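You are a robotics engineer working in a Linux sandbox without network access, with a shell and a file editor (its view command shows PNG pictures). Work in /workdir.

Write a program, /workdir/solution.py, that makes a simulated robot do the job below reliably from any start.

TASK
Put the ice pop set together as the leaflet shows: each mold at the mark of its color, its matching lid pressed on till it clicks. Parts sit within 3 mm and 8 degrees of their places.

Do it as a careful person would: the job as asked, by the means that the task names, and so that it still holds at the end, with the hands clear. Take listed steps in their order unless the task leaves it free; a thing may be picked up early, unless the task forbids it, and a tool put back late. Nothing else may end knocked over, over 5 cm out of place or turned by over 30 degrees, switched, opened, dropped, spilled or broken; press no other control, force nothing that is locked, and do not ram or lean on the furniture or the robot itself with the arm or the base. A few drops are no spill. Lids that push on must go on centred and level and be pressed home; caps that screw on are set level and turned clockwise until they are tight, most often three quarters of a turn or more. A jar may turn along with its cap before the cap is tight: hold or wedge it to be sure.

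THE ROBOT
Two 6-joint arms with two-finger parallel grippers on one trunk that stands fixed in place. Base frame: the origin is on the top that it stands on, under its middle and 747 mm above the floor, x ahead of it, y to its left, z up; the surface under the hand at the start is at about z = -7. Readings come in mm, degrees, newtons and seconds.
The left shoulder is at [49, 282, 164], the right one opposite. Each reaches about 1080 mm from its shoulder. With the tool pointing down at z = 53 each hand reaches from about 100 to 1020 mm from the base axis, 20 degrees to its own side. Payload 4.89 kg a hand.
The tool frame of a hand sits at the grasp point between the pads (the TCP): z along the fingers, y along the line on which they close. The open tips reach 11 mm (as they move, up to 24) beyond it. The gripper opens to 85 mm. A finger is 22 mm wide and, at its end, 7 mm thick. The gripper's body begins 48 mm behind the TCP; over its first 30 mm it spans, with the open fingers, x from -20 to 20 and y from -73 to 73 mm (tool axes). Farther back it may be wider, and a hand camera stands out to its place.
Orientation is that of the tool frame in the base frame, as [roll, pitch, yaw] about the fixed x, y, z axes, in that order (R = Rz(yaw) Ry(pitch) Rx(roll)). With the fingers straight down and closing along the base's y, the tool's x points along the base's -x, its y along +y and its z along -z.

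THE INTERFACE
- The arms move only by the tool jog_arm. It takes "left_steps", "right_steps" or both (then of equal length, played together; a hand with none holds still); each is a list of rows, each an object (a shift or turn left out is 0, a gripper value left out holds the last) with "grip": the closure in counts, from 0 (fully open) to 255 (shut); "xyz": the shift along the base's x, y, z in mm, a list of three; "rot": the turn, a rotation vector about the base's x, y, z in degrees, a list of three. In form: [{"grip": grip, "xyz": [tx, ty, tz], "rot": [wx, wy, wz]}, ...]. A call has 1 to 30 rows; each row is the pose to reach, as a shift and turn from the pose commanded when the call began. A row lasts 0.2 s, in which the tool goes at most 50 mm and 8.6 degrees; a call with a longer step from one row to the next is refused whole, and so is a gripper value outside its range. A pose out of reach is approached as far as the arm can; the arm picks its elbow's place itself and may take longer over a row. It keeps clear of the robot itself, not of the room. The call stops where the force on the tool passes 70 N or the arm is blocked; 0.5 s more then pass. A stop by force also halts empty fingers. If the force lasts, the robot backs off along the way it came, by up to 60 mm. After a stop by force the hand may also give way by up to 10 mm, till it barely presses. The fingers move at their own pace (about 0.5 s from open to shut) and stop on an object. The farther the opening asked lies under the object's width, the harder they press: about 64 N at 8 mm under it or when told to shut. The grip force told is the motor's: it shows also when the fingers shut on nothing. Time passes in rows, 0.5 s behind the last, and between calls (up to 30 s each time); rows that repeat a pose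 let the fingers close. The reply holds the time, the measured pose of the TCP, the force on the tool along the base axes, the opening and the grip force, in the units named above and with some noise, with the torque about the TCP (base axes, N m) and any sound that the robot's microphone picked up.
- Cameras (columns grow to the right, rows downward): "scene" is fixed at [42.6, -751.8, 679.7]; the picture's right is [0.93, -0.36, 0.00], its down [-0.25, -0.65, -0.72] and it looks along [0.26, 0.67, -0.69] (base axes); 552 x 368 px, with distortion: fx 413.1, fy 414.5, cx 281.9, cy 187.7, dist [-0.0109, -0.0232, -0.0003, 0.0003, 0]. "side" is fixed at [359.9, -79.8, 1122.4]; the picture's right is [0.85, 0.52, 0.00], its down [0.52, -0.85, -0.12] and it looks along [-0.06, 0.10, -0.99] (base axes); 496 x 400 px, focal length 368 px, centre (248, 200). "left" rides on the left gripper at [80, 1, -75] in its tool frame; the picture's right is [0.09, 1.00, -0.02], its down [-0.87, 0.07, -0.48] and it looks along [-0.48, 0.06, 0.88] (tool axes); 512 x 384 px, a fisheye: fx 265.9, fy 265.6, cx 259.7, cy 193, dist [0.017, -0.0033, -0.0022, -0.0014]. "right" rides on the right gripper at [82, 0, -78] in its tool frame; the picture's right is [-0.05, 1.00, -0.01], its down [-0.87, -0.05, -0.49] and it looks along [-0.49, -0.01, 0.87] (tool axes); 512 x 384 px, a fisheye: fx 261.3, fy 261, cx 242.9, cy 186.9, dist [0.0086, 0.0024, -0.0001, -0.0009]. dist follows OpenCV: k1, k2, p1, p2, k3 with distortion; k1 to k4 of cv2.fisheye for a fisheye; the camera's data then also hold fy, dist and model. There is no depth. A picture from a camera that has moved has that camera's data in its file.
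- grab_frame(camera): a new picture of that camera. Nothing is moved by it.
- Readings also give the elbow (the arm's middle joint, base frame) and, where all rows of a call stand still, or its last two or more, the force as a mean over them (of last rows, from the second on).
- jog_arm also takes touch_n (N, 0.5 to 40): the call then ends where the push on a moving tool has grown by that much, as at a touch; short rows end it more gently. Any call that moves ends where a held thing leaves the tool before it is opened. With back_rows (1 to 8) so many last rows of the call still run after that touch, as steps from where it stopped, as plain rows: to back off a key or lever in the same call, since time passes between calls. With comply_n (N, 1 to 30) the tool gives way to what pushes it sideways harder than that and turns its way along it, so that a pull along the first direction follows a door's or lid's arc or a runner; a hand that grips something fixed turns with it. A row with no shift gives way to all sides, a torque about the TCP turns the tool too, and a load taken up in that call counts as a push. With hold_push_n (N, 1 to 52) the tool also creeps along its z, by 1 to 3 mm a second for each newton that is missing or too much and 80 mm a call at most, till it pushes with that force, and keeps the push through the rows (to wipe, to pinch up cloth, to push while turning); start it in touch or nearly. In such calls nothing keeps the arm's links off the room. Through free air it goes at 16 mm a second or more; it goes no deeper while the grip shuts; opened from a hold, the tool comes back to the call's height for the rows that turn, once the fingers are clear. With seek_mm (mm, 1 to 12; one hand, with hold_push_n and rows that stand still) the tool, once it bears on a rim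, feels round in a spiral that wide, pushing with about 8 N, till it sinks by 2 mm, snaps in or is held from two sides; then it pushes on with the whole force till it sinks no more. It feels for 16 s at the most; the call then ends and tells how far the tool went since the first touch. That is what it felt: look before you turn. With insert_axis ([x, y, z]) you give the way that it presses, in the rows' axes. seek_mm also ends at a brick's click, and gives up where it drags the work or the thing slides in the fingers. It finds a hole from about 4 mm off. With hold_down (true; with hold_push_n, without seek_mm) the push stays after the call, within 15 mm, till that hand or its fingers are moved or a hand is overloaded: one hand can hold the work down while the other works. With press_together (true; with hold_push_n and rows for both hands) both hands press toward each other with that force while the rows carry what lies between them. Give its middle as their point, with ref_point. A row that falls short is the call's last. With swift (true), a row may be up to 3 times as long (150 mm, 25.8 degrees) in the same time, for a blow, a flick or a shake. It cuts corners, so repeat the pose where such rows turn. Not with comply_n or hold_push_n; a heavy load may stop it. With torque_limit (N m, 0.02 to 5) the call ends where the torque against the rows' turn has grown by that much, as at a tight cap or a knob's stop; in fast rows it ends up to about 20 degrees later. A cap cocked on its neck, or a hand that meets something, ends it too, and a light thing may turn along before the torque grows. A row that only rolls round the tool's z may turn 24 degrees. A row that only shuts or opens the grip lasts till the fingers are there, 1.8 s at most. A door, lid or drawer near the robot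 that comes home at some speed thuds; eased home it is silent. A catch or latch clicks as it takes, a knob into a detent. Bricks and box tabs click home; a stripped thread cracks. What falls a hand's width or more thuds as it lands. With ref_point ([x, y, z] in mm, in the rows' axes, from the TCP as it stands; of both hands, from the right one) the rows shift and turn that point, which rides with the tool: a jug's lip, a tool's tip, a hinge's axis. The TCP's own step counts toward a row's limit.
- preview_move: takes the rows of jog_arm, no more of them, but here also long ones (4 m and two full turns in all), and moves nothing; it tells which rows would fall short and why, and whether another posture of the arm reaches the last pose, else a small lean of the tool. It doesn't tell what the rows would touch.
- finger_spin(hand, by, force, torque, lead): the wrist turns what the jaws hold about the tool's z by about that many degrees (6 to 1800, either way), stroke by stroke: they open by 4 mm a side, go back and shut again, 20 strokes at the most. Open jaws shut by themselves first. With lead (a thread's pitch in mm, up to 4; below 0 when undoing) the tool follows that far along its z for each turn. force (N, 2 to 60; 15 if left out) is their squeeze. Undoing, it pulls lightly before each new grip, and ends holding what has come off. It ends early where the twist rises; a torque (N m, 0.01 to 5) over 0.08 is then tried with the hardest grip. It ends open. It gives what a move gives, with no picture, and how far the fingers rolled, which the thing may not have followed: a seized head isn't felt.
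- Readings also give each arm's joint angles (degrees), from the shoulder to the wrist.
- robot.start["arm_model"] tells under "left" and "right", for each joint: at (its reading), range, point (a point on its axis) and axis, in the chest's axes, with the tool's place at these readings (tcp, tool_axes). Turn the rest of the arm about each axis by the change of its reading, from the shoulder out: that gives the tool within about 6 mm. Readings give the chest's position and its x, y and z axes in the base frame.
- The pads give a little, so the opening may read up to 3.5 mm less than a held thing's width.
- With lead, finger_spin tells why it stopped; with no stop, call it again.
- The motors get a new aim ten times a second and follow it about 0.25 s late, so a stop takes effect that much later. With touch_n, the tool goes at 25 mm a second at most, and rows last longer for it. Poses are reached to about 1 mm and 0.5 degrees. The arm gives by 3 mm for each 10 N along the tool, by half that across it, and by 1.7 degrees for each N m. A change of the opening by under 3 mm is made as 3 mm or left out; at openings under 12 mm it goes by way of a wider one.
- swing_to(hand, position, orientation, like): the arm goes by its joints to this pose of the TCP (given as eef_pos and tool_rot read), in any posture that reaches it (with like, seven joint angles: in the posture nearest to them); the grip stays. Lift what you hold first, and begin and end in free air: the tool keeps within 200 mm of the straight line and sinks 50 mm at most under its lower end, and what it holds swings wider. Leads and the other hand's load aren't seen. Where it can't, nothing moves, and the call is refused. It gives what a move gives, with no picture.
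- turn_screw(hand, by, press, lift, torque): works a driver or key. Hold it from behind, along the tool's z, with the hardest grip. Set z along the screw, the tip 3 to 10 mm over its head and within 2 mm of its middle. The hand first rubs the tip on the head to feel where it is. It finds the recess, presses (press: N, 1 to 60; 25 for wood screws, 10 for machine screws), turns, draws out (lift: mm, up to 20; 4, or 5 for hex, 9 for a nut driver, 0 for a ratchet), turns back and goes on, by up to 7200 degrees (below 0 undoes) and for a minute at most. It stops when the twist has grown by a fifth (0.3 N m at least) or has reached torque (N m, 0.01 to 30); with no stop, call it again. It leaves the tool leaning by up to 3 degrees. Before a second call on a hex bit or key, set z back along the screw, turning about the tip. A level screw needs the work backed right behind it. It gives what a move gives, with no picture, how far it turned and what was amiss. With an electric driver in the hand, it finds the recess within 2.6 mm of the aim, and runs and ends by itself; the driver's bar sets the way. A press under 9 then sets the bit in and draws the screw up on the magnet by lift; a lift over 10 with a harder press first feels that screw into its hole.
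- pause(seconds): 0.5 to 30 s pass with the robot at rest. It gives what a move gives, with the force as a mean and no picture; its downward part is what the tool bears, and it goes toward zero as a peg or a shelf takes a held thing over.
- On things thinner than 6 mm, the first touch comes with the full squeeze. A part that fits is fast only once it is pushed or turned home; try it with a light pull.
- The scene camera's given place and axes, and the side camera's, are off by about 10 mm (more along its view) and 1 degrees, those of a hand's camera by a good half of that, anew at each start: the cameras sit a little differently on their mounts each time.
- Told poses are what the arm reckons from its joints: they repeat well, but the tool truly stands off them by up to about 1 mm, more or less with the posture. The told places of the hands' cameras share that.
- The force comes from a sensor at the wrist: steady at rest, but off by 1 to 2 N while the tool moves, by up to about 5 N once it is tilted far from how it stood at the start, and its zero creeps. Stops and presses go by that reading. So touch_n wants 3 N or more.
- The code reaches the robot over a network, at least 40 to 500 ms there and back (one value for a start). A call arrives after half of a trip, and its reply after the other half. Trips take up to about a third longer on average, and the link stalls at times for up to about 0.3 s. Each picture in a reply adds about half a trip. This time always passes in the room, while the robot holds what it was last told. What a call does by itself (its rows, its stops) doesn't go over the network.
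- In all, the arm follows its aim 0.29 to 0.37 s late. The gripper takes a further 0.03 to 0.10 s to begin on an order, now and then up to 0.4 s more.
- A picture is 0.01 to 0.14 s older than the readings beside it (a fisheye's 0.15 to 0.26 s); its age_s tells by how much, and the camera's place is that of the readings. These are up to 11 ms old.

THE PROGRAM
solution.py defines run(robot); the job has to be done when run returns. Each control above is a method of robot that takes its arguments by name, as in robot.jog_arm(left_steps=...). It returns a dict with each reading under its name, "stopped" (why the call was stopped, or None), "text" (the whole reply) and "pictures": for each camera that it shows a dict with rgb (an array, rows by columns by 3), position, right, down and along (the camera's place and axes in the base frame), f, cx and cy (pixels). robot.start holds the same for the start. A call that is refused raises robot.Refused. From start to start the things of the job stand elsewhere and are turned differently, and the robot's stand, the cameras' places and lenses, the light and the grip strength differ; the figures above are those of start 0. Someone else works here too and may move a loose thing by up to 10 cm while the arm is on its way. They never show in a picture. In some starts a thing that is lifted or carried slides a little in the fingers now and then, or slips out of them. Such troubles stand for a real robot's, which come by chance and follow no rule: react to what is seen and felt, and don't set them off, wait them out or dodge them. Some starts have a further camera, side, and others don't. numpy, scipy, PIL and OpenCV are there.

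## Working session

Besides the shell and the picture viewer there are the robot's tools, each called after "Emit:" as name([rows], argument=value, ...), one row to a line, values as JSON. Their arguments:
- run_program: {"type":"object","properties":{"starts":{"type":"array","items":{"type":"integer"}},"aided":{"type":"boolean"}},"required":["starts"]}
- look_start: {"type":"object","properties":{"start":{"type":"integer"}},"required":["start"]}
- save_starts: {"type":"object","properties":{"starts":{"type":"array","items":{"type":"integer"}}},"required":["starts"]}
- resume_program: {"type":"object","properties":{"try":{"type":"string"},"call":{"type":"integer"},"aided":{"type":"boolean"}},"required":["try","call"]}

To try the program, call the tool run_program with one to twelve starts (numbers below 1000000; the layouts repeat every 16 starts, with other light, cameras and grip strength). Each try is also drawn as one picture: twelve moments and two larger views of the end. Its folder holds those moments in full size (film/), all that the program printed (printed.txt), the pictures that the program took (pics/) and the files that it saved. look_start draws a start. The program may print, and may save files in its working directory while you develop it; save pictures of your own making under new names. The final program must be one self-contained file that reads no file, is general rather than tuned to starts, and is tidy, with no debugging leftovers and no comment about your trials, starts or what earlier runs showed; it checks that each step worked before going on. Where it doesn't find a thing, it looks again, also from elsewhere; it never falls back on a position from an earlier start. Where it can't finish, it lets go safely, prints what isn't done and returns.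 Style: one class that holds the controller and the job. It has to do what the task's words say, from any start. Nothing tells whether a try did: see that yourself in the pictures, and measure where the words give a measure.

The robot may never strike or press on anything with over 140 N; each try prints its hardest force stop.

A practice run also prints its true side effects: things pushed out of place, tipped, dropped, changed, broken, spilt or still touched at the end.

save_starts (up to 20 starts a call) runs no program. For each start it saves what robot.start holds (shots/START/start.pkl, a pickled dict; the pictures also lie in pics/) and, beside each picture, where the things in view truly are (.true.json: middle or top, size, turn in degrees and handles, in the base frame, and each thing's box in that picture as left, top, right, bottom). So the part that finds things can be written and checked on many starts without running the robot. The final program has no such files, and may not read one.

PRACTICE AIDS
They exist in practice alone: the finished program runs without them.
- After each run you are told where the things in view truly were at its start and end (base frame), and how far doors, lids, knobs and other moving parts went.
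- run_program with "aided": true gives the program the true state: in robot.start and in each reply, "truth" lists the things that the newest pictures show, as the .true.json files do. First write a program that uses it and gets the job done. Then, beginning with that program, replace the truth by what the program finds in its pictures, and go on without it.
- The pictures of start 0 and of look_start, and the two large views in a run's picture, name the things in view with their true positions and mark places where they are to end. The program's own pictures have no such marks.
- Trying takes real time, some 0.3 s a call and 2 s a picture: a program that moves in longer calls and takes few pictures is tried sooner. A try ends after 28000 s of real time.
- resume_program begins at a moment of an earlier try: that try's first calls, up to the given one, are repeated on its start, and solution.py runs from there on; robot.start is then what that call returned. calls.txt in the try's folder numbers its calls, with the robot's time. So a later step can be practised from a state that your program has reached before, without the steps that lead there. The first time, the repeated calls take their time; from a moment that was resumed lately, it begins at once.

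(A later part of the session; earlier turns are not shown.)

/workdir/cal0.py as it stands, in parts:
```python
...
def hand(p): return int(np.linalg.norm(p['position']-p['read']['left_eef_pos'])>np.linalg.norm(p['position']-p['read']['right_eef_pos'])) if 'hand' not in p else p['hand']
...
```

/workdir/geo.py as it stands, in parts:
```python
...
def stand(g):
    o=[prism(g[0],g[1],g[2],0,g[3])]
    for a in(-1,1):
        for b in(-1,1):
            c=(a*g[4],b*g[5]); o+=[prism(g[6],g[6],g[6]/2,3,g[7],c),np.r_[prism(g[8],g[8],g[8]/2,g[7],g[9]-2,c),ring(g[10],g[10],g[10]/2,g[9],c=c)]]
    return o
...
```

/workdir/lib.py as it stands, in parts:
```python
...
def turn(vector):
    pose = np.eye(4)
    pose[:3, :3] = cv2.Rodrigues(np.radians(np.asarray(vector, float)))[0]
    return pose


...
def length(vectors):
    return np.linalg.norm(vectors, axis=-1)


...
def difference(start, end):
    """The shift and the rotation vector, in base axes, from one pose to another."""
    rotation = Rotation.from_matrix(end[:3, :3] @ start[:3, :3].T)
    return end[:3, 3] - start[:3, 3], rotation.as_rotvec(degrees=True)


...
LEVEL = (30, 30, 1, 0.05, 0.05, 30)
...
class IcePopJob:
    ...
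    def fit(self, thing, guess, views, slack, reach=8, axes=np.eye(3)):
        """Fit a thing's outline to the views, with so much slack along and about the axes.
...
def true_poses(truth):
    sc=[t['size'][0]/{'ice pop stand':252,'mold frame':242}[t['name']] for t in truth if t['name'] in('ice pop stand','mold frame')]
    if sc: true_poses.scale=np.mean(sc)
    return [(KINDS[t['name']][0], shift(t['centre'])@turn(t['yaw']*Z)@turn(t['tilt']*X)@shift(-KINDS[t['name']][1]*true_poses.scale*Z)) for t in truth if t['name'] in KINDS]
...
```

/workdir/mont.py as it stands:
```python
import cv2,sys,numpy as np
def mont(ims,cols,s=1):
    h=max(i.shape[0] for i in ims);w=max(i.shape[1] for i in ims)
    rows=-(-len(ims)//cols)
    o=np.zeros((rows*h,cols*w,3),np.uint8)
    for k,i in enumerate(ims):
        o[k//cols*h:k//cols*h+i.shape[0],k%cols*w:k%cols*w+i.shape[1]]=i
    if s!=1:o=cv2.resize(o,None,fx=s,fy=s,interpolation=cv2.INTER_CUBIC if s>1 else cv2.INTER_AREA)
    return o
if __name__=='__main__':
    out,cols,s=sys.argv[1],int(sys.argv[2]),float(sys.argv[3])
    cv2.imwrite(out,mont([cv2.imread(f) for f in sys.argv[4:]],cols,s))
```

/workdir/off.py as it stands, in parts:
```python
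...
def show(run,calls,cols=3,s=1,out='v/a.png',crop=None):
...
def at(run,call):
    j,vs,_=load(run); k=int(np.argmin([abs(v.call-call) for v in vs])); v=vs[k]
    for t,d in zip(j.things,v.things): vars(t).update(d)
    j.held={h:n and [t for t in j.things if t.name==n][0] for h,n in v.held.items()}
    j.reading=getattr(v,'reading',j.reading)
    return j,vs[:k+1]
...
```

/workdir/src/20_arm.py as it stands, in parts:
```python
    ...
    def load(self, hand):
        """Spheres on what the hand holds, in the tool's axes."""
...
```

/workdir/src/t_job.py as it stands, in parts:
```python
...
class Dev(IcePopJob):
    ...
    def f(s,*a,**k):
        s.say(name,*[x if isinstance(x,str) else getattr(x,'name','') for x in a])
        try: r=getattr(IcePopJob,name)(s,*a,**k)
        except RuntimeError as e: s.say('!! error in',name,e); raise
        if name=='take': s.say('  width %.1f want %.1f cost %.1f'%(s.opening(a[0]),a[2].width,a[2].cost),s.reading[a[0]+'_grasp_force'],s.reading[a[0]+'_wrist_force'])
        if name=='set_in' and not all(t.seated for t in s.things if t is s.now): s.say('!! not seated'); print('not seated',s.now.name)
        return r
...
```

Emit:
run_program(starts=[0,1,18,5,6,7,9,13], aided=true)

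```text
start 0: the program ran to its end; ended at 1827 s after 948 calls; force stops 0; side effects: none; picture: runs/013_start0/film.png
truly, at the start (base frame, mm): ice pop stand middle [286.0, -5.0, 29.0], turned -71.0 degrees; mold frame middle [456.0, 69.0, 13.0], turned -64.0 degrees; ice pop mold middle [218.0, 254.0, 8.0], turned -89.0 degrees; ice pop mold middle [156.0, 163.0, 8.0], turned -113.0 degrees; ice pop mold middle [185.0, 371.0, 8.0], turned -84.0 degrees; ice pop mold middle [316.0, 443.0, 8.0], turned -63.0 degrees; ice pop mold middle [346.0, 216.0, 8.0], turned -77.0 degrees; ice pop mold middle [341.0, 310.0, 8.0], turned -90.0 degrees; stick lid middle [432.0, -420.0, 12.0], turned 136.0 degrees; stick lid middle [511.0, -242.0, 12.0], turned 16.0 degrees; stick lid middle [310.0, -232.0, 51.0], turned 101.0 degrees; stick lid middle [216.0, -438.0, 12.0], turned 147.0 degrees; stick lid middle [612.0, -295.0, 12.0], turned -55.0 degrees; stick lid middle [249.0, -243.0, 51.0], turned 101.0 degrees; ice pop set leaflet middle [673.0, 63.0, 124.0], turned -78.0 degrees; drying block middle [318.0, -275.0, 22.0], turned -79.0 degrees
truly, at the end (base frame, mm): ice pop stand middle [286.0, -5.0, 29.0], turned -71.0 degrees; mold frame middle [285.0, -5.0, 73.0], turned -71.0 degrees; ice pop mold middle [232.0, 50.0, 48.0], turned 109.0 degrees; ice pop mold middle [255.0, -16.0, 48.0], turned 109.0 degrees; ice pop mold middle [279.0, -83.0, 48.0], turned 109.0 degrees; ice pop mold middle [293.0, 72.0, 48.0], turned 108.0 degrees; ice pop mold middle [316.0, 6.0, 48.0], turned 109.0 degrees; ice pop mold middle [339.0, -62.0, 48.0], turned 109.0 degrees; stick lid middle [232.0, 50.0, 85.0], turned 109.0 degrees; stick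 lid middle [255.0, -16.0, 85.0], turned -72.0 degrees; stick lid middle [279.0, -83.0, 85.0], turned 109.0 degrees; stick lid middle [293.0, 72.0, 85.0], turned 109.0 degrees; stick lid middle [316.0, 6.0, 85.0], turned -72.0 degrees; stick lid middle [339.0, -62.0, 85.0], turned -71.0 degrees
red mold: the red mold isn't where it was
red mold: the red mold isn't where it was
red mold: the red mold isn't where it was
The set is put together.

start 1: the program ran to its end; ended at 1601 s after 875 calls; force stops 0; side effects: none; picture: runs/013_start1/film.png
truly, at the start (base frame, mm): ice pop stand middle [230.0, -51.0, 29.0], turned 154.0 degrees; mold frame middle [491.0, -16.0, 14.0], turned -79.0 degrees; ice pop mold middle [405.0, 271.0, 9.0], turned -95.0 degrees; ice pop mold middle [191.0, 183.0, 9.0], turned 107.0 degrees; ice pop mold middle [164.0, 306.0, 9.0], turned -71.0 degrees; ice pop mold middle [415.0, 163.0, 9.0], turned 104.0 degrees; ice pop mold middle [304.0, 151.0, 9.0], turned 76.0 degrees; ice pop mold middle [354.0, 435.0, 9.0], turned 84.0 degrees; stick lid middle [463.0, -492.0, 13.0], turned -1.0 degrees; stick lid middle [456.0, -235.0, 51.0], turned -77.0 degrees; stick lid middle [234.0, -248.0, 13.0], turned 170.0 degrees; stick lid middle [338.0, -426.0, 13.0], turned -83.0 degrees; stick lid middle [527.0, -295.0, 13.0], turned -14.0 degrees; stick lid middle [396.0, -243.0, 51.0], turned 98.0 degrees; drying block middle [402.0, -285.0, 23.0], turned -82.0 degrees; ice pop set leaflet middle [706.0, -73.0, 129.0], turned -91.0 degrees
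truly, at the end (base frame, mm): ice pop stand middle [230.0, -52.0, 29.0], turned 153.0 degrees; mold frame middle [230.0, -53.0, 72.0], turned 153.0 degrees; ice pop mold middle [305.0, -55.0, 48.0], turned 153.0 degrees; ice pop mold middle [244.0, -26.0, 48.0], turned -27.0 degrees; ice pop mold middle [183.0, 6.0, 48.0], turned 153.0 degrees; ice pop mold middle [277.0, -111.0, 48.0], turned -27.0 degrees; ice pop mold middle [216.0, -80.0, 48.0], turned -27.0 degrees; ice pop mold middle [155.0, -50.0, 48.0], turned 153.0 degrees; stick lid middle [305.0, -55.0, 83.0], turned -26.0 degrees; stick lid middle [244.0, -26.0, 83.0], turned 153.0 degrees; stick lid middle [183.0, 6.0, 83.0], turned -27.0 degrees; stick lid middle [277.0, -111.0, 83.0], turned 153.0 degrees; stick lid middle [216.0, -80.0, 83.0], turned 153.0 degrees; stick lid middle [155.0, -50.0, 83.0], turned 153.0 degrees
orange mold: the orange mold has slipped from the left hand
green lid: the green lid has slid in the right hand
The set is put together.

start 18: the program ran to its end; ended at 1754 s after 870 calls; force stops 0; side effects: none; picture: runs/013_start18/film.png
truly, at the start (base frame, mm): ice pop stand middle [205.0, 33.0, 32.0], turned -3.0 degrees; mold frame middle [448.0, -75.0, 16.0], turned -77.0 degrees; ice pop mold middle [272.0, 322.0, 11.0], turned -133.0 degrees; ice pop mold middle [447.0, 137.0, 11.0], turned -88.0 degrees; ice pop mold middle [334.0, 425.0, 11.0], turned -90.0 degrees; ice pop mold middle [543.0, 395.0, 11.0], turned -74.0 degrees; ice pop mold middle [216.0, 236.0, 11.0], turned -115.0 degrees; ice pop mold middle [417.0, 296.0, 11.0], turned -79.0 degrees; stick lid middle [346.0, -400.0, 25.0], turned 30.0 degrees; stick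 lid middle [467.0, -250.0, 15.0], turned 78.0 degrees; stick lid middle [252.0, -162.0, 25.0], turned -8.0 degrees; stick lid middle [34.0, -167.0, 15.0], turned 133.0 degrees; stick lid middle [380.0, -455.0, 15.0], turned 53.0 degrees; stick lid middle [295.0, -237.0, 54.0], turned 88.0 degrees; ice pop set leaflet middle [667.0, -95.0, 131.0], turned -97.0 degrees; drying block middle [294.0, -282.0, 25.0], turned -92.0 degrees
truly, at the end (base frame, mm): ice pop stand middle [206.0, 31.0, 32.0], turned -3.0 degrees; mold frame middle [205.0, 32.0, 77.0], turned -3.0 degrees; ice pop mold middle [132.0, 3.0, 51.0], turned -3.0 degrees; ice pop mold middle [203.0, 0.0, 51.0], turned -3.0 degrees; ice pop mold middle [274.0, -4.0, 51.0], turned -3.0 degrees; ice pop mold middle [137.0, 67.0, 51.0], turned 177.0 degrees; ice pop mold middle [206.0, 64.0, 51.0], turned 177.0 degrees; ice pop mold middle [277.0, 60.0, 51.0], turned -3.0 degrees; stick lid middle [132.0, 3.0, 88.0], turned 178.0 degrees; stick lid middle [203.0, 0.0, 88.0], turned -3.0 degrees; stick lid middle [274.0, -4.0, 88.0], turned 177.0 degrees; stick lid middle [137.0, 67.0, 88.0], turned -3.0 degrees; stick lid middle [206.0, 64.0, 88.0], turned -3.0 degrees; stick lid middle [277.0, 60.0, 88.0], turned 178.0 degrees
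white frame: the right hand hasn't got hold of the white frame
The set is put together.

start 5: the program ran to its end; ended at 1585 s after 693 calls; force stops 0; side effects: none; picture: runs/013_start5/film.png
truly, at the start (base frame, mm): ice pop stand middle [310.0, 87.0, 37.0], turned -92.0 degrees; mold frame middle [483.0, 72.0, 21.0], turned -94.0 degrees; ice pop mold middle [359.0, 349.0, 16.0], turned -95.0 degrees; ice pop mold middle [285.0, 274.0, 16.0], turned -84.0 degrees; ice pop mold middle [468.0, 489.0, 16.0], turned -63.0 degrees; ice pop mold middle [321.0, 452.0, 16.0], turned -67.0 degrees; ice pop mold middle [486.0, 248.0, 16.0], turned -92.0 degrees; ice pop mold middle [478.0, 376.0, 16.0], turned -56.0 degrees; stick lid middle [392.0, -347.0, 60.0], turned 96.0 degrees; stick lid middle [447.0, -123.0, 20.0], turned 140.0 degrees; stick lid middle [168.0, -133.0, 20.0], turned 17.0 degrees; stick lid middle [199.0, -324.0, 20.0], turned 30.0 degrees; stick lid middle [456.0, -339.0, 60.0], turned 96.0 degrees; stick lid middle [266.0, -118.0, 20.0], turned -102.0 degrees; drying block middle [387.0, -301.0, 30.0], turned -84.0 degrees; ice pop set leaflet middle [707.0, 44.0, 141.0], turned -92.0 degrees
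truly, at the end (base frame, mm): ice pop stand middle [297.0, 100.0, 37.0], turned -89.0 degrees; mold frame middle [297.0, 100.0, 83.0], turned 90.0 degrees; ice pop mold middle [330.0, 27.0, 57.0], turned 90.0 degrees; ice pop mold middle [285.0, 274.0, 16.0], turned -84.0 degrees; ice pop mold middle [329.0, 172.0, 57.0], turned 90.0 degrees; ice pop mold middle [264.0, 27.0, 57.0], turned 91.0 degrees; ice pop mold middle [263.0, 100.0, 57.0], turned 91.0 degrees; ice pop mold middle [263.0, 172.0, 57.0], turned 91.0 degrees; stick lid middle [392.0, -347.0, 60.0], turned 96.0 degrees; stick lid middle [447.0, -123.0, 20.0], turned 140.0 degrees; stick lid middle [168.0, -133.0, 20.0], turned 17.0 degrees; stick lid middle [199.0, -324.0, 20.0], turned 30.0 degrees; stick lid middle [456.0, -339.0, 60.0], turned 96.0 degrees; stick lid middle [266.0, -118.0, 20.0], turned -102.0 degrees; drying block middle [387.0, -301.0, 30.0], turned -84.0 degrees
not seated white frame
not seated white frame
not seated white frame
not seated white frame
orange mold: no grasp of the orange mold is free
orange mold: no grasp of the orange mold is free
orange mold: no grasp of the orange mold is free
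orange mold: no grasp of the orange mold is free
orange mold: no grasp of the orange mold is free
orange mold: no grasp of the orange mold is free
orange mold: no grasp of the orange mold is free
orange mold: no grasp of the orange mold is free
orange mold: no grasp of the orange mold is free
orange mold: no grasp of the orange mold is free
orange mold: no grasp of the orange mold is free
orange mold: no grasp of the orange mold is free
Giving up: a step of the leaflet can't be finished
Not in place: orange mold, purple lid, blue lid, green lid, yellow lid, orange lid, red lid

start 6: the program ran to its end; ended at 2927 s after 1303 calls; force stops 0; side effects: none; picture: runs/013_start6/film.png
truly, at the start (base frame, mm): ice pop stand middle [231.0, 14.0, 35.0], turned 162.0 degrees; mold frame middle [462.0, 32.0, 20.0], turned -91.0 degrees; ice pop mold middle [393.0, 286.0, 15.0], turned -83.0 degrees; ice pop mold middle [218.0, 215.0, 15.0], turned -101.0 degrees; ice pop mold middle [342.0, 210.0, 15.0], turned 88.0 degrees; ice pop mold middle [293.0, 423.0, 15.0], turned -84.0 degrees; ice pop mold middle [460.0, 392.0, 15.0], turned 81.0 degrees; ice pop mold middle [214.0, 326.0, 15.0], turned -82.0 degrees; stick lid middle [232.0, -349.0, 57.0], turned 94.0 degrees; stick lid middle [454.0, -231.0, 18.0], turned 143.0 degrees; stick lid middle [273.0, -177.0, 18.0], turned 18.0 degrees; stick lid middle [171.0, -344.0, 57.0], turned -101.0 degrees; stick lid middle [431.0, -366.0, 18.0], turned -25.0 degrees; stick lid middle [239.0, -261.0, 57.0], turned -87.0 degrees; ice pop set leaflet middle [687.0, 3.0, 141.0], turned -90.0 degrees
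truly, at the end (base frame, mm): ice pop stand middle [235.0, 15.0, 35.0], turned 163.0 degrees; mold frame middle [236.0, 15.0, 79.0], turned 163.0 degrees; ice pop mold middle [372.0, 330.0, 24.0], turned 180.0 degrees; ice pop mold middle [245.0, 45.0, 54.0], turned -17.0 degrees; ice pop mold middle [179.0, 65.0, 54.0], turned -16.0 degrees; ice pop mold middle [293.0, -36.0, 54.0], turned 165.0 degrees; ice pop mold middle [226.0, -16.0, 54.0], turned -17.0 degrees; ice pop mold middle [160.0, 5.0, 54.0], turned 163.0 degrees; stick lid middle [409.0, 330.0, 29.0], turned 1.0 degrees; stick lid middle [245.0, 45.0, 90.0], turned -16.0 degrees; stick lid middle [179.0, 65.0, 90.0], turned -17.0 degrees; stick lid middle [293.0, -36.0, 90.0], turned -16.0 degrees; stick lid middle [226.0, -16.0, 90.0], turned -17.0 degrees; stick lid middle [160.0, 5.0, 90.0], turned 163.0 degrees
white frame: the white frame isn't where it was
yellow mold: the yellow mold hasn't gone in
not seated green lid
green lid: the green lid isn't seen in the right hand
not seated green lid
green lid: the green lid isn't seen in the left hand
green lid: the green lid isn't seen in the left hand
green lid: the green lid isn't seen in the left hand
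not seated green lid
green lid: the green lid isn't seen in the right hand
not seated red lid
red lid: the red lid isn't found
red lid: the red lid isn't found
red lid: the red lid isn't seen in the right hand
red lid: the red lid isn't seen in the right hand
red lid: the red lid isn't seen in the right hand
red lid: the red lid isn't seen in the left hand
not seated red lid
red lid: the red lid isn't seen in the right hand
red lid: the red lid isn't seen in the right hand
red lid: the red lid isn't seen in the right hand
red lid: the red lid isn't seen in the right hand
red lid: the right hand finds no free way
red lid: the right hand finds no free way
red lid: the left hand finds no free way
red lid: the left hand finds no free way
red lid: the left hand finds no free way
red lid: the red lid isn't found
red lid: the left hand finds no free way
red lid: the left hand finds no free way
red lid: the left hand finds no free way
Giving up: a step of the leaflet can't be finished
Not in place: red lid

start 7: the program ran to its end; ended at 1865 s after 859 calls; force stops 0; side effects: none; picture: runs/013_start7/film.png
truly, at the start (base frame, mm): ice pop stand middle [231.0, -71.0, 24.0], turned -3.0 degrees; mold frame middle [438.0, -52.0, 9.0], turned 88.0 degrees; ice pop mold middle [430.0, 232.0, 4.0], turned -82.0 degrees; ice pop mold middle [479.0, 125.0, 4.0], turned -120.0 degrees; ice pop mold middle [272.0, 392.0, 4.0], turned -110.0 degrees; ice pop mold middle [254.0, 150.0, 4.0], turned 55.0 degrees; ice pop mold middle [180.0, 271.0, 4.0], turned 82.0 degrees; ice pop mold middle [397.0, 375.0, 4.0], turned -118.0 degrees; stick lid middle [306.0, -392.0, 44.0], turned -90.0 degrees; stick lid middle [512.0, -243.0, 8.0], turned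 147.0 degrees; stick lid middle [248.0, -382.0, 44.0], turned 80.0 degrees; stick lid middle [262.0, -301.0, 44.0], turned 74.0 degrees; stick lid middle [495.0, -367.0, 8.0], turned -120.0 degrees; stick lid middle [355.0, -227.0, 8.0], turned -102.0 degrees; ice pop set leaflet middle [687.0, -35.0, 120.0], turned -92.0 degrees; drying block middle [313.0, -351.0, 17.0], turned -100.0 degrees
truly, at the end (base frame, mm): ice pop stand middle [230.0, -74.0, 24.0], turned -5.0 degrees; mold frame middle [231.0, -74.0, 65.0], turned -5.0 degrees; ice pop mold middle [163.0, -98.0, 41.0], turned -5.0 degrees; ice pop mold middle [228.0, -103.0, 41.0], turned -5.0 degrees; ice pop mold middle [293.0, -109.0, 41.0], turned -5.0 degrees; ice pop mold middle [169.0, -38.0, 41.0], turned -5.0 degrees; ice pop mold middle [234.0, -45.0, 41.0], turned 175.0 degrees; ice pop mold middle [299.0, -51.0, 41.0], turned -5.0 degrees; stick lid middle [163.0, -98.0, 76.0], turned 175.0 degrees; stick lid middle [228.0, -103.0, 76.0], turned -5.0 degrees; stick lid middle [293.0, -109.0, 76.0], turned -5.0 degrees; stick lid middle [169.0, -38.0, 76.0], turned -5.0 degrees; stick lid middle [234.0, -45.0, 76.0], turned -6.0 degrees; stick lid middle [299.0, -51.0, 76.0], turned -6.0 degrees
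yellow mold: the yellow mold isn't seen in the right hand
orange lid: the orange lid has slid in the right hand
The set is put together.

start 9: the program ran to its end; ended at 1789 s after 905 calls; force stops 0; side effects: none; picture: runs/013_start9/film.png
truly, at the start (base frame, mm): ice pop stand middle [218.0, 31.0, 34.0], turned 77.0 degrees; mold frame middle [415.0, -19.0, 17.0], turned 75.0 degrees; ice pop mold middle [424.0, 352.0, 12.0], turned -87.0 degrees; ice pop mold middle [203.0, 288.0, 12.0], turned -140.0 degrees; ice pop mold middle [226.0, 512.0, 12.0], turned -87.0 degrees; ice pop mold middle [424.0, 459.0, 12.0], turned -111.0 degrees; ice pop mold middle [484.0, 182.0, 12.0], turned -83.0 degrees; ice pop mold middle [216.0, 394.0, 12.0], turned -85.0 degrees; stick lid middle [172.0, -283.0, 57.0], turned -103.0 degrees; stick lid middle [378.0, -190.0, 16.0], turned 57.0 degrees; stick lid middle [68.0, -226.0, 16.0], turned 10.0 degrees; stick lid middle [258.0, -205.0, 57.0], turned 84.0 degrees; stick lid middle [411.0, -374.0, 16.0], turned 154.0 degrees; stick lid middle [237.0, -298.0, 57.0], turned 77.0 degrees; ice pop set leaflet middle [639.0, -32.0, 136.0], turned -103.0 degrees; drying block middle [247.0, -252.0, 27.0], turned -103.0 degrees
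truly, at the end (base frame, mm): ice pop stand middle [220.0, 28.0, 34.0], turned 77.0 degrees; mold frame middle [219.0, 28.0, 81.0], turned 77.0 degrees; ice pop mold middle [235.0, -52.0, 54.0], turned 77.0 degrees; ice pop mold middle [252.0, 21.0, 54.0], turned 77.0 degrees; ice pop mold middle [269.0, 93.0, 54.0], turned 77.0 degrees; ice pop mold middle [168.0, -37.0, 54.0], turned 77.0 degrees; ice pop mold middle [186.0, 37.0, 54.0], turned -104.0 degrees; ice pop mold middle [204.0, 108.0, 54.0], turned 77.0 degrees; stick lid middle [235.0, -52.0, 94.0], turned 77.0 degrees; stick lid middle [252.0, 21.0, 94.0], turned 77.0 degrees; stick lid middle [269.0, 93.0, 94.0], turned 77.0 degrees; stick lid middle [168.0, -37.0, 94.0], turned 77.0 degrees; stick lid middle [186.0, 37.0, 94.0], turned -104.0 degrees; stick lid middle [204.0, 108.0, 94.0], turned 77.0 degrees
blue mold: the blue mold has slipped from the left hand
blue mold: the left camera finds no free viewpoint
not seated red lid
The set is put together.

start 13: the program ran to its end; ended at 1945 s after 947 calls; force stops 0; side effects: none; picture: runs/013_start13/film.png
truly, at the start (base frame, mm): ice pop stand middle [233.0, -58.0, 33.0], turned -121.0 degrees; mold frame middle [478.0, -61.0, 17.0], turned -99.0 degrees; ice pop mold middle [303.0, 186.0, 12.0], turned 87.0 degrees; ice pop mold middle [489.0, 147.0, 12.0], turned -62.0 degrees; ice pop mold middle [204.0, 311.0, 12.0], turned -98.0 degrees; ice pop mold middle [487.0, 384.0, 12.0], turned -104.0 degrees; ice pop mold middle [524.0, 260.0, 12.0], turned 94.0 degrees; ice pop mold middle [335.0, 262.0, 12.0], turned -84.0 degrees; stick lid middle [290.0, -565.0, 16.0], turned 38.0 degrees; stick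 lid middle [416.0, -275.0, 16.0], turned 67.0 degrees; stick lid middle [303.0, -314.0, 56.0], turned 89.0 degrees; stick lid middle [233.0, -447.0, 56.0], turned -49.0 degrees; stick lid middle [550.0, -329.0, 16.0], turned 156.0 degrees; stick lid middle [238.0, -313.0, 56.0], turned 89.0 degrees; ice pop set leaflet middle [700.0, -55.0, 129.0], turned -94.0 degrees; drying block middle [302.0, -359.0, 26.0], turned -91.0 degrees
truly, at the end (base frame, mm): ice pop stand middle [232.0, -57.0, 33.0], turned -122.0 degrees; mold frame middle [232.0, -57.0, 79.0], turned 58.0 degrees; ice pop mold middle [223.0, -136.0, 53.0], turned 59.0 degrees; ice pop mold middle [260.0, -76.0, 53.0], turned 58.0 degrees; ice pop mold middle [297.0, -13.0, 53.0], turned 58.0 degrees; ice pop mold middle [165.0, -102.0, 53.0], turned 58.0 degrees; ice pop mold middle [204.0, -39.0, 53.0], turned 58.0 degrees; ice pop mold middle [242.0, 22.0, 53.0], turned 58.0 degrees; stick lid middle [223.0, -136.0, 91.0], turned -122.0 degrees; stick lid middle [260.0, -76.0, 91.0], turned 58.0 degrees; stick lid middle [297.0, -13.0, 91.0], turned 59.0 degrees; stick lid middle [165.0, -102.0, 91.0], turned -123.0 degrees; stick lid middle [204.0, -39.0, 91.0], turned -122.0 degrees; stick lid middle [242.0, 22.0, 91.0], turned 58.0 degrees; drying block middle [302.0, -359.0, 26.0], turned -91.0 degrees
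green mold: the right hand fell short: no room for the arm
yellow mold: the right hand hasn't got hold of the yellow mold
green lid: the left hand fell short: no room for the arm
green lid: the left hand fell short: no room for the arm
not seated green lid
green lid: the right hand fell short: no room for the arm
The set is put together.
```

```bash
cd /workdir && cat > lg.sh <<'EOF'
#!/bin/bash
# lg.sh run "thing": that thing's part of the log
awk -v t="$2" '$2=="==" {on=index($0,t)} on' /workdir/runs/$1/log.txt | grep -v -E ' (inspect|take|locate) ' | cut -c1-${3:-170}
EOF
chmod +x lg.sh; ./lg.sh 013_start5 "white frame" | head -60
```

```text
87 == white frame
93 pick white frame
97   fit pick white frame score 1.00 seen 0.77 moved 0.6 0.2 err 0.6 0.3
102   width 35.6 want 35.7 cost 0.0 39.8 [-0.2, 0.2, 0.1]
105   fit measure_held white frame score 1.00 seen 0.87 moved 0.7 0.3 err 0.8 0.5
105 set_in left 
113   fit measure_held white frame score 1.00 seen 0.87 moved 0.1 0.4 err 0.7 0.8
113   fit sight_seat white frame score 0.98 seen 0.87 moved 1.7 0.3 err 1.2 1.0
113   fit sight_seat white frame score 1.00 seen 0.87 moved 0.0 0.0 err 0.8 0.8
113   fit sight_seat teal stand score 0.95 seen 0.49 moved 3.0 0.2 err 2.1 0.6
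113   fit measure_held white frame score 0.99 seen 0.87 moved 0.1 0.1 err 0.9 0.8
121   touch set_in {'step': 2, 'touch_n': 5} [ 0.8 -0.1 15.6]
122   push 12 4 [303.8  92.3  87.8] [-3.0, -1.7, 7.2]
128   fit sits white frame score 0.95 seen 0.86 moved 6.9 0.9 err 0.8 0.8
130 !! not seated
136 pick white frame
140   fit pick white frame score 1.00 seen 0.77 moved 0.8 0.2 err 0.6 0.3
145   width 35.6 want 35.7 cost 0.0 39.9 [-0.6, -0.2, 0.3]
148   fit measure_held white frame score 0.99 seen 0.87 moved 0.3 0.1 err 0.6 0.2
148 set_in left 
155   fit measure_held white frame score 0.99 seen 0.87 moved 0.3 0.1 err 0.4 0.6
155   fit sight_seat white frame score 0.98 seen 0.87 moved 1.7 0.3 err 1.7 0.7
155   fit sight_seat white frame score 0.99 seen 0.87 moved 0.0 0.0 err 0.4 0.6
155   fit sight_seat teal stand score 0.97 seen 0.47 moved 8.6 0.5 err 2.1 0.0
155   fit measure_held white frame score 0.99 seen 0.87 moved 0.1 0.1 err 0.5 0.6
163   touch set_in {'step': 2, 'touch_n': 5} [ 0.4  0.  16.7]
164   push 12 4 [302.1  95.7  87. ] [0.7, -0.6, 5.9]
170   fit sits white frame score 0.95 seen 0.88 moved 3.1 1.0 err 0.8 0.8
172 !! not seated
178 pick white frame
182   fit pick white frame score 1.00 seen 0.77 moved 0.7 0.2 err 0.4 0.4
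184   width 35.6 want 35.7 cost 0.0 39.7 [0.0, -0.1, 0.9]
187   fit measure_held white frame score 1.00 seen 0.87 moved 0.6 0.1 err 0.8 0.4
187 set_in left 
194   fit measure_held white frame score 0.99 seen 0.87 moved 0.2 0.1 err 0.2 0.3
194   fit sight_seat white frame score 0.96 seen 0.87 moved 1.9 0.4 err 1.8 0.6
194   fit sight_seat white frame score 1.00 seen 0.87 moved 0.0 0.0 err 0.2 0.3
194   fit sight_seat teal stand score 0.94 seen 0.50 moved 3.4 0.9 err 2.0 0.0
194   fit measure_held white frame score 0.98 seen 0.87 moved 0.1 0.2 err 0.3 0.5
202   touch set_in {'step': 2, 'touch_n': 5} [ 0.9 -0.2 15.4]
203   push 12 4 [296.7 101.2  87.8] [3.5, -3.5, 5.0]
209   fit sits white frame score 0.93 seen 0.88 moved 6.9 1.0 err 0.6 1.0
211 !! not seated
217 pick white frame
221   fit pick white frame score 1.00 seen 0.77 moved 0.6 0.2 err 0.7 0.3
226   width 35.6 want 35.7 cost 0.0 39.6 [0.0, 0.0, 0.1]
229   fit measure_held white frame score 0.99 seen 0.87 moved 0.4 0.1 err 0.4 0.2
229 set_in left 
236   fit measure_held white frame score 0.99 seen 0.87 moved 0.1 0.0 err 0.2 0.2
236   fit sight_seat white frame score 0.97 seen 0.87 moved 1.7 0.3 err 1.6 0.3
236   fit sight_seat white frame score 0.99 seen 0.87 moved 0.0 0.0 err 0.2 0.2
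236   fit sight_seat teal stand score 0.95 seen 0.48 moved 7.6 0.5 err 2.5 0.5
236   fit measure_held white frame score 0.98 seen 0.87 moved 0.1 0.1 err 0.3 0.2
244   touch set_in {'step': 2, 'touch_n': 5} [-0.  -0.3 16.7]
245   push 12 4 [297.   99.   85.5] [-1.2, 7.5, 8.5]
251   fit sits white frame score 0.96 seen 0.86 moved 3.1 1.5 err 0.7 0.8
253 !! not seated
259 pick white frame
263   fit pick white frame score 1.00 seen 0.77 moved 0.7 0.2 err 0.4 0.4
268   width 35.6 want 35.7 cost 0.0 39.6 [0.2, 0.3, 0.3]
```

```bash
cd /workdir && for r in 0 1 18 6 7 9 13; do echo "-- $r"; ./lg.sh 013_start$r "white frame" | grep -E 'stand|touch|push|sits|!!|set_in|sight_seat' | cut -d' ' -f2- | sed 's/fit sight_seat//; s/score//' | tr '\n' ';' | cut -c1-700; echo; done; python3 - <<'EOF'
import json,glob
print(json.load(open(glob.glob('/workdir/shots/5/pics/*scene.true.json')[0]))[0] if isinstance(json.load(open(glob.glob('/workdir/shots/5/pics/*scene.true.json')[0])),list) else str(json.load(open(glob.glob('/workdir/shots/5/pics/*scene.true.json')[0])))[:400])
EOF
```

```text
-- 0
set_in left ;   white frame  0.96 seen 0.87 moved 1.3 0.6 err 1.2 0.6;   white frame  0.99 seen 0.86 moved 0.1 0.1 err 0.9 0.9;   teal stand  0.95 seen 0.51 moved 2.4 0.6 err 1.4 0.0;  touch set_in {'step': 2, 'touch_n': 5} [-0.1  0.1  3.8];  fit sits white frame  0.89 seen 0.92 moved 0.4 0.8 err 0.4 0.8;

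-- 1
set_in right ;   white frame  0.97 seen 0.87 moved 0.8 0.3 err 0.6 0.6;   white frame  1.00 seen 0.86 moved 0.0 0.0 err 1.0 0.3;   teal stand  0.98 seen 0.51 moved 2.4 0.5 err 2.7 0.5;  touch set_in {'step': 2, 'touch_n': 5} [ 0.2 -0.1  5.9];  fit sits white frame  0.98 seen 0.94 moved 0.7 0.2 err 1.0 0.5;

-- 18
!! error in pick the right hand hasn't got hold of the white frame;set_in right ;   white frame  0.98 seen 0.87 moved 0.9 0.2 err 0.4 0.2;   white frame  1.00 seen 0.87 moved 0.0 0.0 err 0.8 0.4;   teal stand  0.93 seen 0.51 moved 3.9 0.1 err 1.4 0.0;  touch set_in {'step': 2, 'touch_n': 5} [-0.4  0.1  4.4];  fit sits white frame  0.99 seen 0.94 moved 0.9 0.2 err 0.5 0.1;

-- 6
!! error in pick the white frame isn't where it was;set_in right ;   white frame  0.97 seen 0.83 moved 0.6 0.3 err 0.4 0.6;   white frame  0.98 seen 0.86 moved 0.1 0.1 err 0.6 0.4;   teal stand  0.89 seen 0.50 moved 0.5 0.4 err 1.7 0.8;  touch set_in {'step': 2, 'touch_n': 5} [0.4 0.5 3.3];  fit sits white frame  0.95 seen 0.93 moved 1.1 0.2 err 0.5 0.0;

-- 7
set_in right ;   white frame  0.98 seen 0.86 moved 1.4 0.4 err 2.3 0.4;   white frame  0.99 seen 0.84 moved 0.0 0.0 err 1.3 0.5;   teal stand  1.00 seen 0.51 moved 5.4 0.3 err 2.3 1.2;  touch set_in {'step': 2, 'touch_n': 5} [0.5 0.4 5.9];  fit sits white frame  0.98 seen 1.00 moved 1.0 0.2 err 1.1 0.2;

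-- 9
set_in right ;   white frame  0.96 seen 0.87 moved 0.5 0.2 err 0.3 0.1;   white frame  1.00 seen 0.87 moved 0.0 0.0 err 0.4 0.2;   teal stand  0.91 seen 0.49 moved 1.4 0.0 err 2.2 0.7;  touch set_in {'step': 2, 'touch_n': 5} [-0.1 -0.5  3.2];  fit sits white frame  1.00 seen 0.87 moved 1.7 0.2 err 0.7 0.3;

-- 13
set_in right ;   white frame  0.89 seen 0.87 moved 1.6 0.5 err 2.4 0.4;   white frame  1.00 seen 0.87 moved 0.0 0.0 err 1.4 0.3;   teal stand  0.98 seen 0.63 moved 1.9 0.5 err 1.6 1.0;  touch set_in {'step': 2, 'touch_n': 5} [-0.1  0.1  4. ];  fit sits white frame  0.96 seen 1.00 moved 0.3 0.5 err 0.9 0.5;

{'time_s': 0.0, 'things': [{'name': 'ice pop stand', 'centre': [310.0, 87.0, 37.0], 'size': [262.0, 158.0, 74.0], 'yaw': -92.0, 'tilt': 0, 'foot_top_z': [0.0, 74.0], 'box': [195, 120, 266, 201]}, {'name': 'mold frame', 'centre': [483.0, 72.0, 21.0], 'size': [252.0, 148.0, 42.0], 'yaw': -94.0, 'tilt': 0, 'foot_top_z': [0.0, 42.0], 'box': [258, 124, 328, 191]}, {'name': 'ice pop mold', 'centre': [35
```

```bash
cd /workdir && cat > a.py <<'EOF'
from off import *
show('013_start5',[84,87,111,113],cols=2,s=2,crop=(56,42,456,342))
EOF
python3 a.py
```

```text
(no output)
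```

View /workdir/v/a.png

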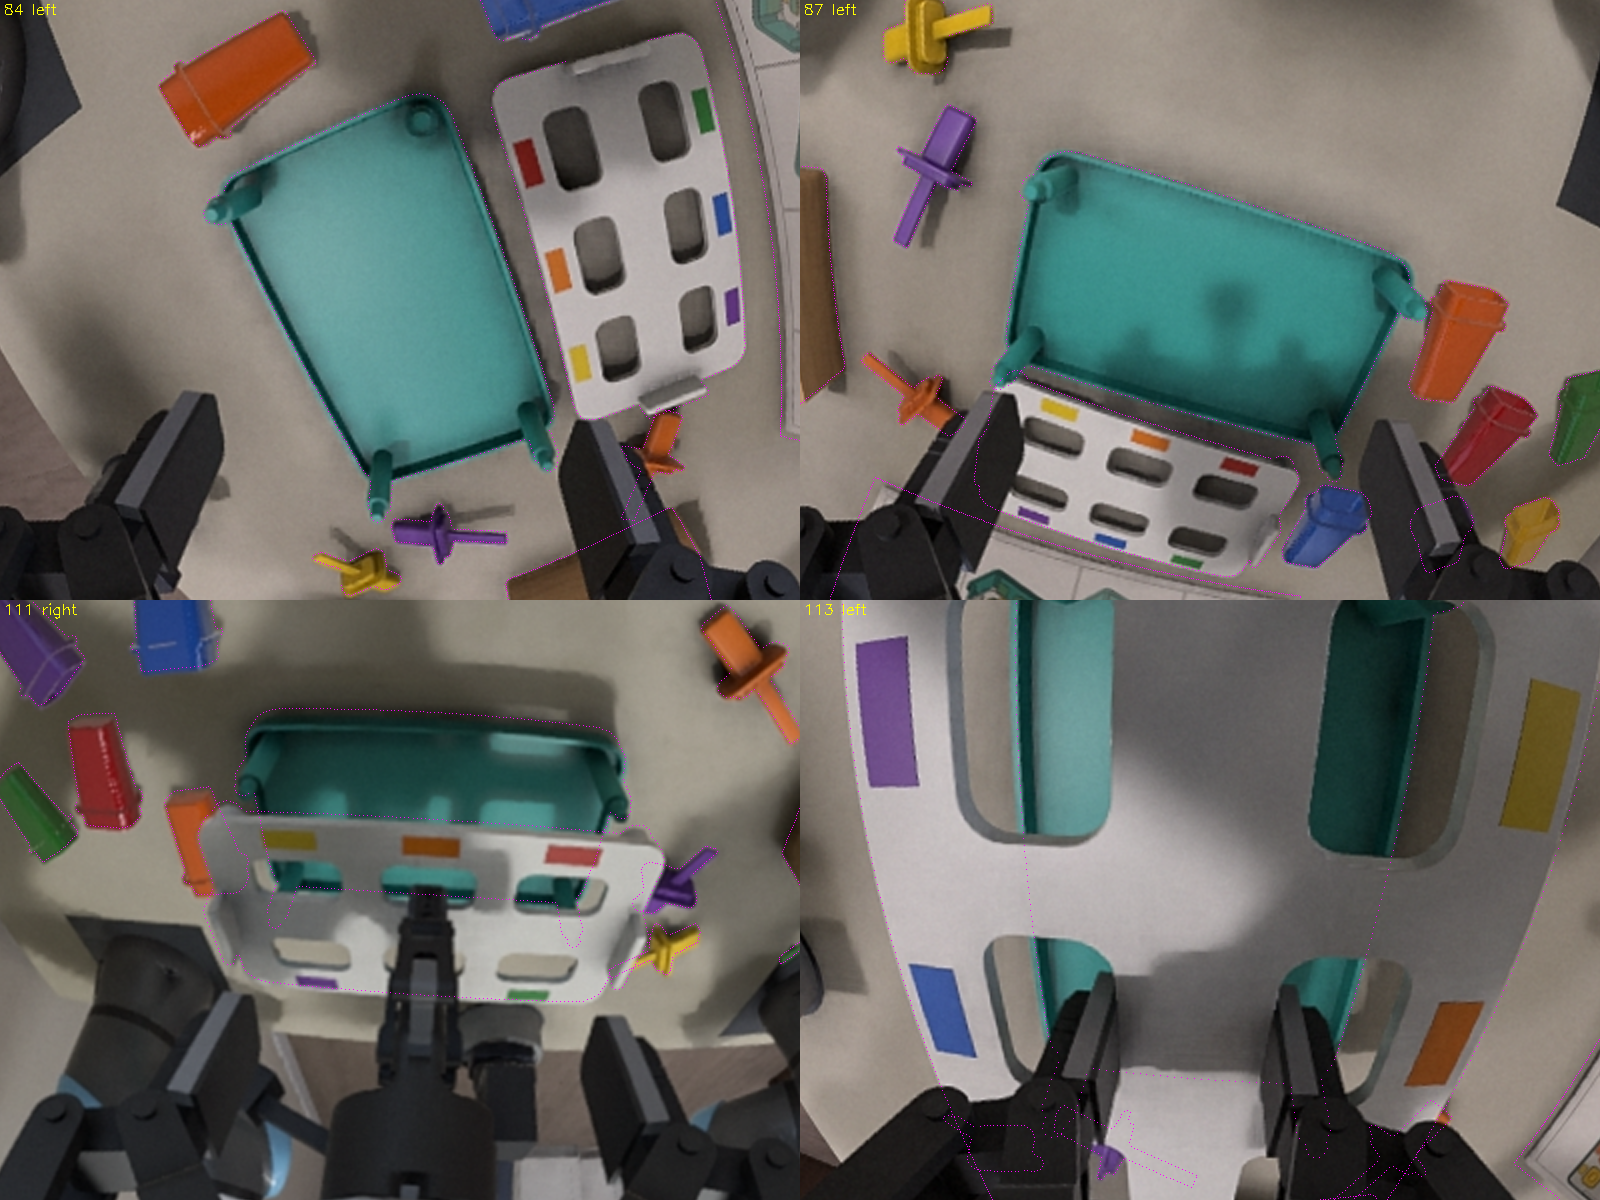

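```bash
cd /workdir && cat > a.py <<'EOF'
from off import *
import re
def werr(j,t,pose,v):
    c=[q@turn(a*Z) for k,q in true_poses(v.truth) if k==t.kind for a in(0,180)]
    e=min((difference(q,pose) for q in c),key=lambda d:length(d[0])+length(d[1]))
    return np.r_[e[0],e[1][2]].round(1)
for r in ['012_start3']+['013_start%d'%k for k in (0,1,18,5,6,7,9,13)]:
    L=open(f'runs/{r}/log.txt').read()
    c0=int(re.search(r'(\d+) == white',L)[1]); c1=int(re.search(r'(\d+)   fit sight_seat teal',L)[1])
    j,vs=at(r,c0); f=j.fit(j.stand,j.stand.pose,vs[-2:],LEVEL); a=werr(j,j.stand,f.pose,vs[-1])
    g=j.fit(j.stand,j.stand.pose,vs[-2:],(30,30,30,.05,.05,30)); a2=werr(j,j.stand,g.pose,vs[-1]); h0=vs[-1].hand
    j,vs=at(r,c1); b=werr(j,j.stand,j.stand.pose,vs[-1])
    c=werr(j,j.stand,j.fit(j.stand,j.stand.pose,vs[-2:-1],LEVEL).pose,vs[-1])
    c2=werr(j,j.stand,j.fit(j.stand,j.stand.pose,vs[-2:-1],(30,30,30,.05,.05,30)).pose,vs[-1])
    print(r,h0[0],'loc',a,'free',a2,'| before',b,'| helper',c,'free',c2,'| frame',vs[-1].hand[0],werr(j,j.frame,j.frame.pose,vs[-1]))
EOF
python3 a.py
```

```text
012_start3 r loc [-0.7  0.6 -1.3  0.2] free [-0.6  0.7 -1.8  0.2] | before [-0.7  0.3 -0.9  0.2] | helper [-0.5 -2.5 -1.1  0.2] free [-0.4 -3.4 -2.8  0.1] | frame r [ 0.   0.1 -0.8  0.5]
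013_start0 r loc [ 0.9 -0.3 -0.8 -0.2] free [ 0.9 -0.3 -1.3 -0.1] | before [-0.8  2.7  0.5 -0.7] | helper [-2.1 -0.4  0.4 -0.1] free [-2.6 -0.7 -0.8 -0. ] | frame l [-0.2  0.1 -0.7 -0.8]
013_start1 r loc [-0.1 -1.4 -1.  -0.3] free [-0.1 -1.4 -1.7 -0.3] | before [-1.2 -0.2 -0.8 -0. ] | helper [-0.2 -2.1 -0.9 -0.5] free [-0.5 -2.5 -2.  -0.5] | frame r [ 0.  -1.2 -0.3 -0.2]
013_start18 l loc [0.8 1.  0.6 0. ] free [0.8 1.  0.4 0. ] | before [0.2 3.1 1.  0. ] | helper [ 0.  -0.8  0.8 -0. ] free [-0.1 -1.6 -0.9 -0. ] | frame r [ 0.6  0.4 -0.4  0.1]
013_start5 l loc [1.2 0.9 0.  0.4] free [ 1.1  0.9 -0.2  0.4] | before [ 1.2  0.9 -0.   0.4] | helper [-3.8  1.  -0.1  0.6] free [-4.4  0.9 -1.5  0.5] | frame l [ 0.4  0.1 -0.7  0.5]
013_start6 l loc [-0.4 -0.1  0.   0.8] free [-0.3 -0.   0.4  0.8] | before [-0.1 -0.6  1.5  0.5] | helper [-0.6 -1.5  1.4  0.9] free [-0.4 -2.9 -1.6  0.9] | frame r [-0.2 -0.3 -0.4  0.3]
013_start7 r loc [-0.1  1.4 -1.  -0.9] free [-0.   1.4 -1.  -0.9] | before [-2.2  2.8 -0.9 -0.9] | helper [-0.3 -0.7 -1.1 -1.2] free [-0.3 -1.8 -3.4 -1.2] | frame r [-0.   0.7  1.1  0.1]
013_start9 l loc [0.7 0.3 0.1 0.6] free [0.6 0.3 0.8 0.6] | before [-0.4 -0.4  1.9  0.7] | helper [-1.4  0.8  1.7  0.7] free [-3.   0.5 -1.8  0.7] | frame r [-0.1  0.2 -0.3  0. ]
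013_start13 r loc [ 0.5  1.  -0.3 -0.6] free [ 0.5  1.  -0.5 -0.6] | before [ 0.6  1.4  0.7 -0.5] | helper [-2.   2.4  0.8 -1. ] free [-1.9  2.3  0.9 -1. ] | frame r [-0.1  0.8 -0.9  0.2]
```

```bash
cd /workdir && ./lg.sh 013_start6 "green lid" 130 | grep -v 'sight_seat white' | uniq -f1 -w 40 | head -60
```

```text
617 == green lid
624 pick green lid
629   fit pick green lid score 0.90 seen 1.00 moved 4.7 3.2 err 4.9 3.0
634   width 12.0 want 11.9 cost 17.4 62.3 [-1.0, 1.5, 0.4]
637   fit measure_held green lid score 0.95 seen 0.71 moved 1.6 0.8 err 3.4 1.3
637 set_in right 
644   fit measure_held green lid score 0.97 seen 0.72 moved 1.5 0.4 err 2.2 0.9
652 !! snap stopped in row 10 (right hand): the force on the tool changed by as much as was asked; the commanded pose now lies on 
652   touch set_in {'step': 2, 'touch_n': 5} [-0.5  0.4  6.3]
655 !! not seated
661 pick green lid
665   fit pick green lid score 0.69 seen 1.00 moved 0.6 1.0 err 1.3 0.7
670   width 12.0 want 11.9 cost 0.0 62.3 [-0.8, -0.2, 0.5]
673   fit measure_held green lid score 0.49 seen 0.49 moved 0.2 0.2 err 1.5 1.2
673   fit measure_held green lid score 0.39 seen 0.61 moved 3.1 1.1 err 11.7 2.1
673   fit measure_held green lid score 0.49 seen 0.62 moved 1.8 0.7 err 7.9 1.7
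673   fit measure_held green lid score 0.38 seen 0.47 moved 4.8 0.8 err 5.7 1.8
673   fit measure_held green lid score 0.09 seen 0.57 moved 0.5 1.9 err 2.9 10.6
673   fit measure_held green lid score 0.04 seen 0.54 moved 0.3 1.2 err 2.6 11.4
673   fit measure_held green lid score 0.30 seen 0.52 moved 0.9 0.7 err 3.0 10.7
673   fit measure_held green lid score 0.53 seen 0.44 moved 1.8 1.5 err 1.7 11.2
673   fit measure_held green lid score 0.21 seen 0.54 moved 2.1 1.5 err 3.9 22.9
673   fit measure_held green lid score 0.28 seen 0.43 moved 2.3 2.0 err 4.3 23.6
673   fit measure_held green lid score 0.10 seen 0.59 moved 0.9 0.4 err 8.7 39.7
673   fit measure_held green lid score 0.12 seen 0.42 moved 1.7 0.5 err 7.1 40.1
673 set_in right 
680   fit measure_held green lid score 0.44 seen 0.63 moved 1.9 3.4 err 3.4 11.7
680   fit measure_held green lid score 0.31 seen 0.74 moved 4.0 0.7 err 10.8 11.3
680   fit measure_held green lid score 0.28 seen 0.63 moved 7.9 1.2 err 5.2 11.0
680   fit measure_held green lid score 0.25 seen 0.69 moved 0.6 2.1 err 2.8 22.0
680   fit measure_held green lid score 0.19 seen 0.66 moved 0.5 1.0 err 5.2 1.2
680   fit measure_held green lid score 0.50 seen 0.64 moved 1.1 1.0 err 3.0 15.8
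680   fit measure_held green lid score 0.33 seen 0.71 moved 3.9 2.9 err 4.5 14.2
680   fit measure_held green lid score 0.35 seen 0.65 moved 5.1 0.2 err 4.8 27.3
680   fit measure_held green lid score 0.21 seen 0.75 moved 4.5 0.2 err 4.4 27.4
680   fit measure_held green lid score 0.13 seen 0.65 moved 3.1 0.9 err 5.8 40.7
680   fit measure_held green lid score 0.14 seen 0.77 moved 8.4 1.8 err 3.6 39.7
680 !! error in set_in the green lid isn't seen in the right hand
680 set_in right 
687   fit measure_held green lid score 0.43 seen 0.67 moved 1.1 4.2 err 2.7 12.2
687   fit measure_held green lid score 0.32 seen 0.74 moved 4.1 0.5 err 10.9 11.0
687   fit measure_held green lid score 0.29 seen 0.73 moved 1.7 0.8 err 5.5 11.1
687   fit measure_held green lid score 0.33 seen 0.68 moved 8.2 1.1 err 4.4 11.1
687   fit measure_held green lid score 0.28 seen 0.70 moved 1.0 2.2 err 3.2 22.0
687   fit measure_held green lid score 0.20 seen 0.73 moved 1.9 0.9 err 5.4 1.5
687   fit measure_held green lid score 0.51 seen 0.67 moved 1.1 1.4 err 2.2 15.3
687   fit measure_held green lid score 0.34 seen 0.71 moved 2.8 3.8 err 3.7 13.8
687   fit measure_held green lid score 0.32 seen 0.63 moved 4.3 0.9 err 3.6 26.6
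687   fit measure_held green lid score 0.21 seen 0.73 moved 4.7 0.2 err 3.8 27.1
687   fit measure_held green lid score 0.15 seen 0.65 moved 3.1 0.4 err 6.0 41.0
687   fit measure_held green lid score 0.14 seen 0.75 moved 8.3 2.9 err 2.9 38.6
695   touch set_in {'step': 2, 'touch_n': 5} [0.4 0.3 6.1]
696   push 15 None [288.2 -37.7 124.4] [-2.4, -3.2, 15.1]
697   push 28 None [288.3 -37.6 124.3] [-5.3, -5.8, 28.7]
698   push 40 None [288.  -37.6 124.2] [-7.5, -8.5, 41.4]
699   push 52 None [288.1 -37.5 124.2] [-9.3, -10.2, 52.2]
700   push None None [288.1 -37.5 124.2] [-11.2, -7.8, 57.1]
701   push None None [288.1 -37.6 124.2] [-1.3, -0.1, 19.4]
702   push None None [287.8 -38.  124.2] [0.8, 1.5, 6.8]
703   push None None [287.5 -38.  124.3] [1.4, -0.1, 4.9]
```

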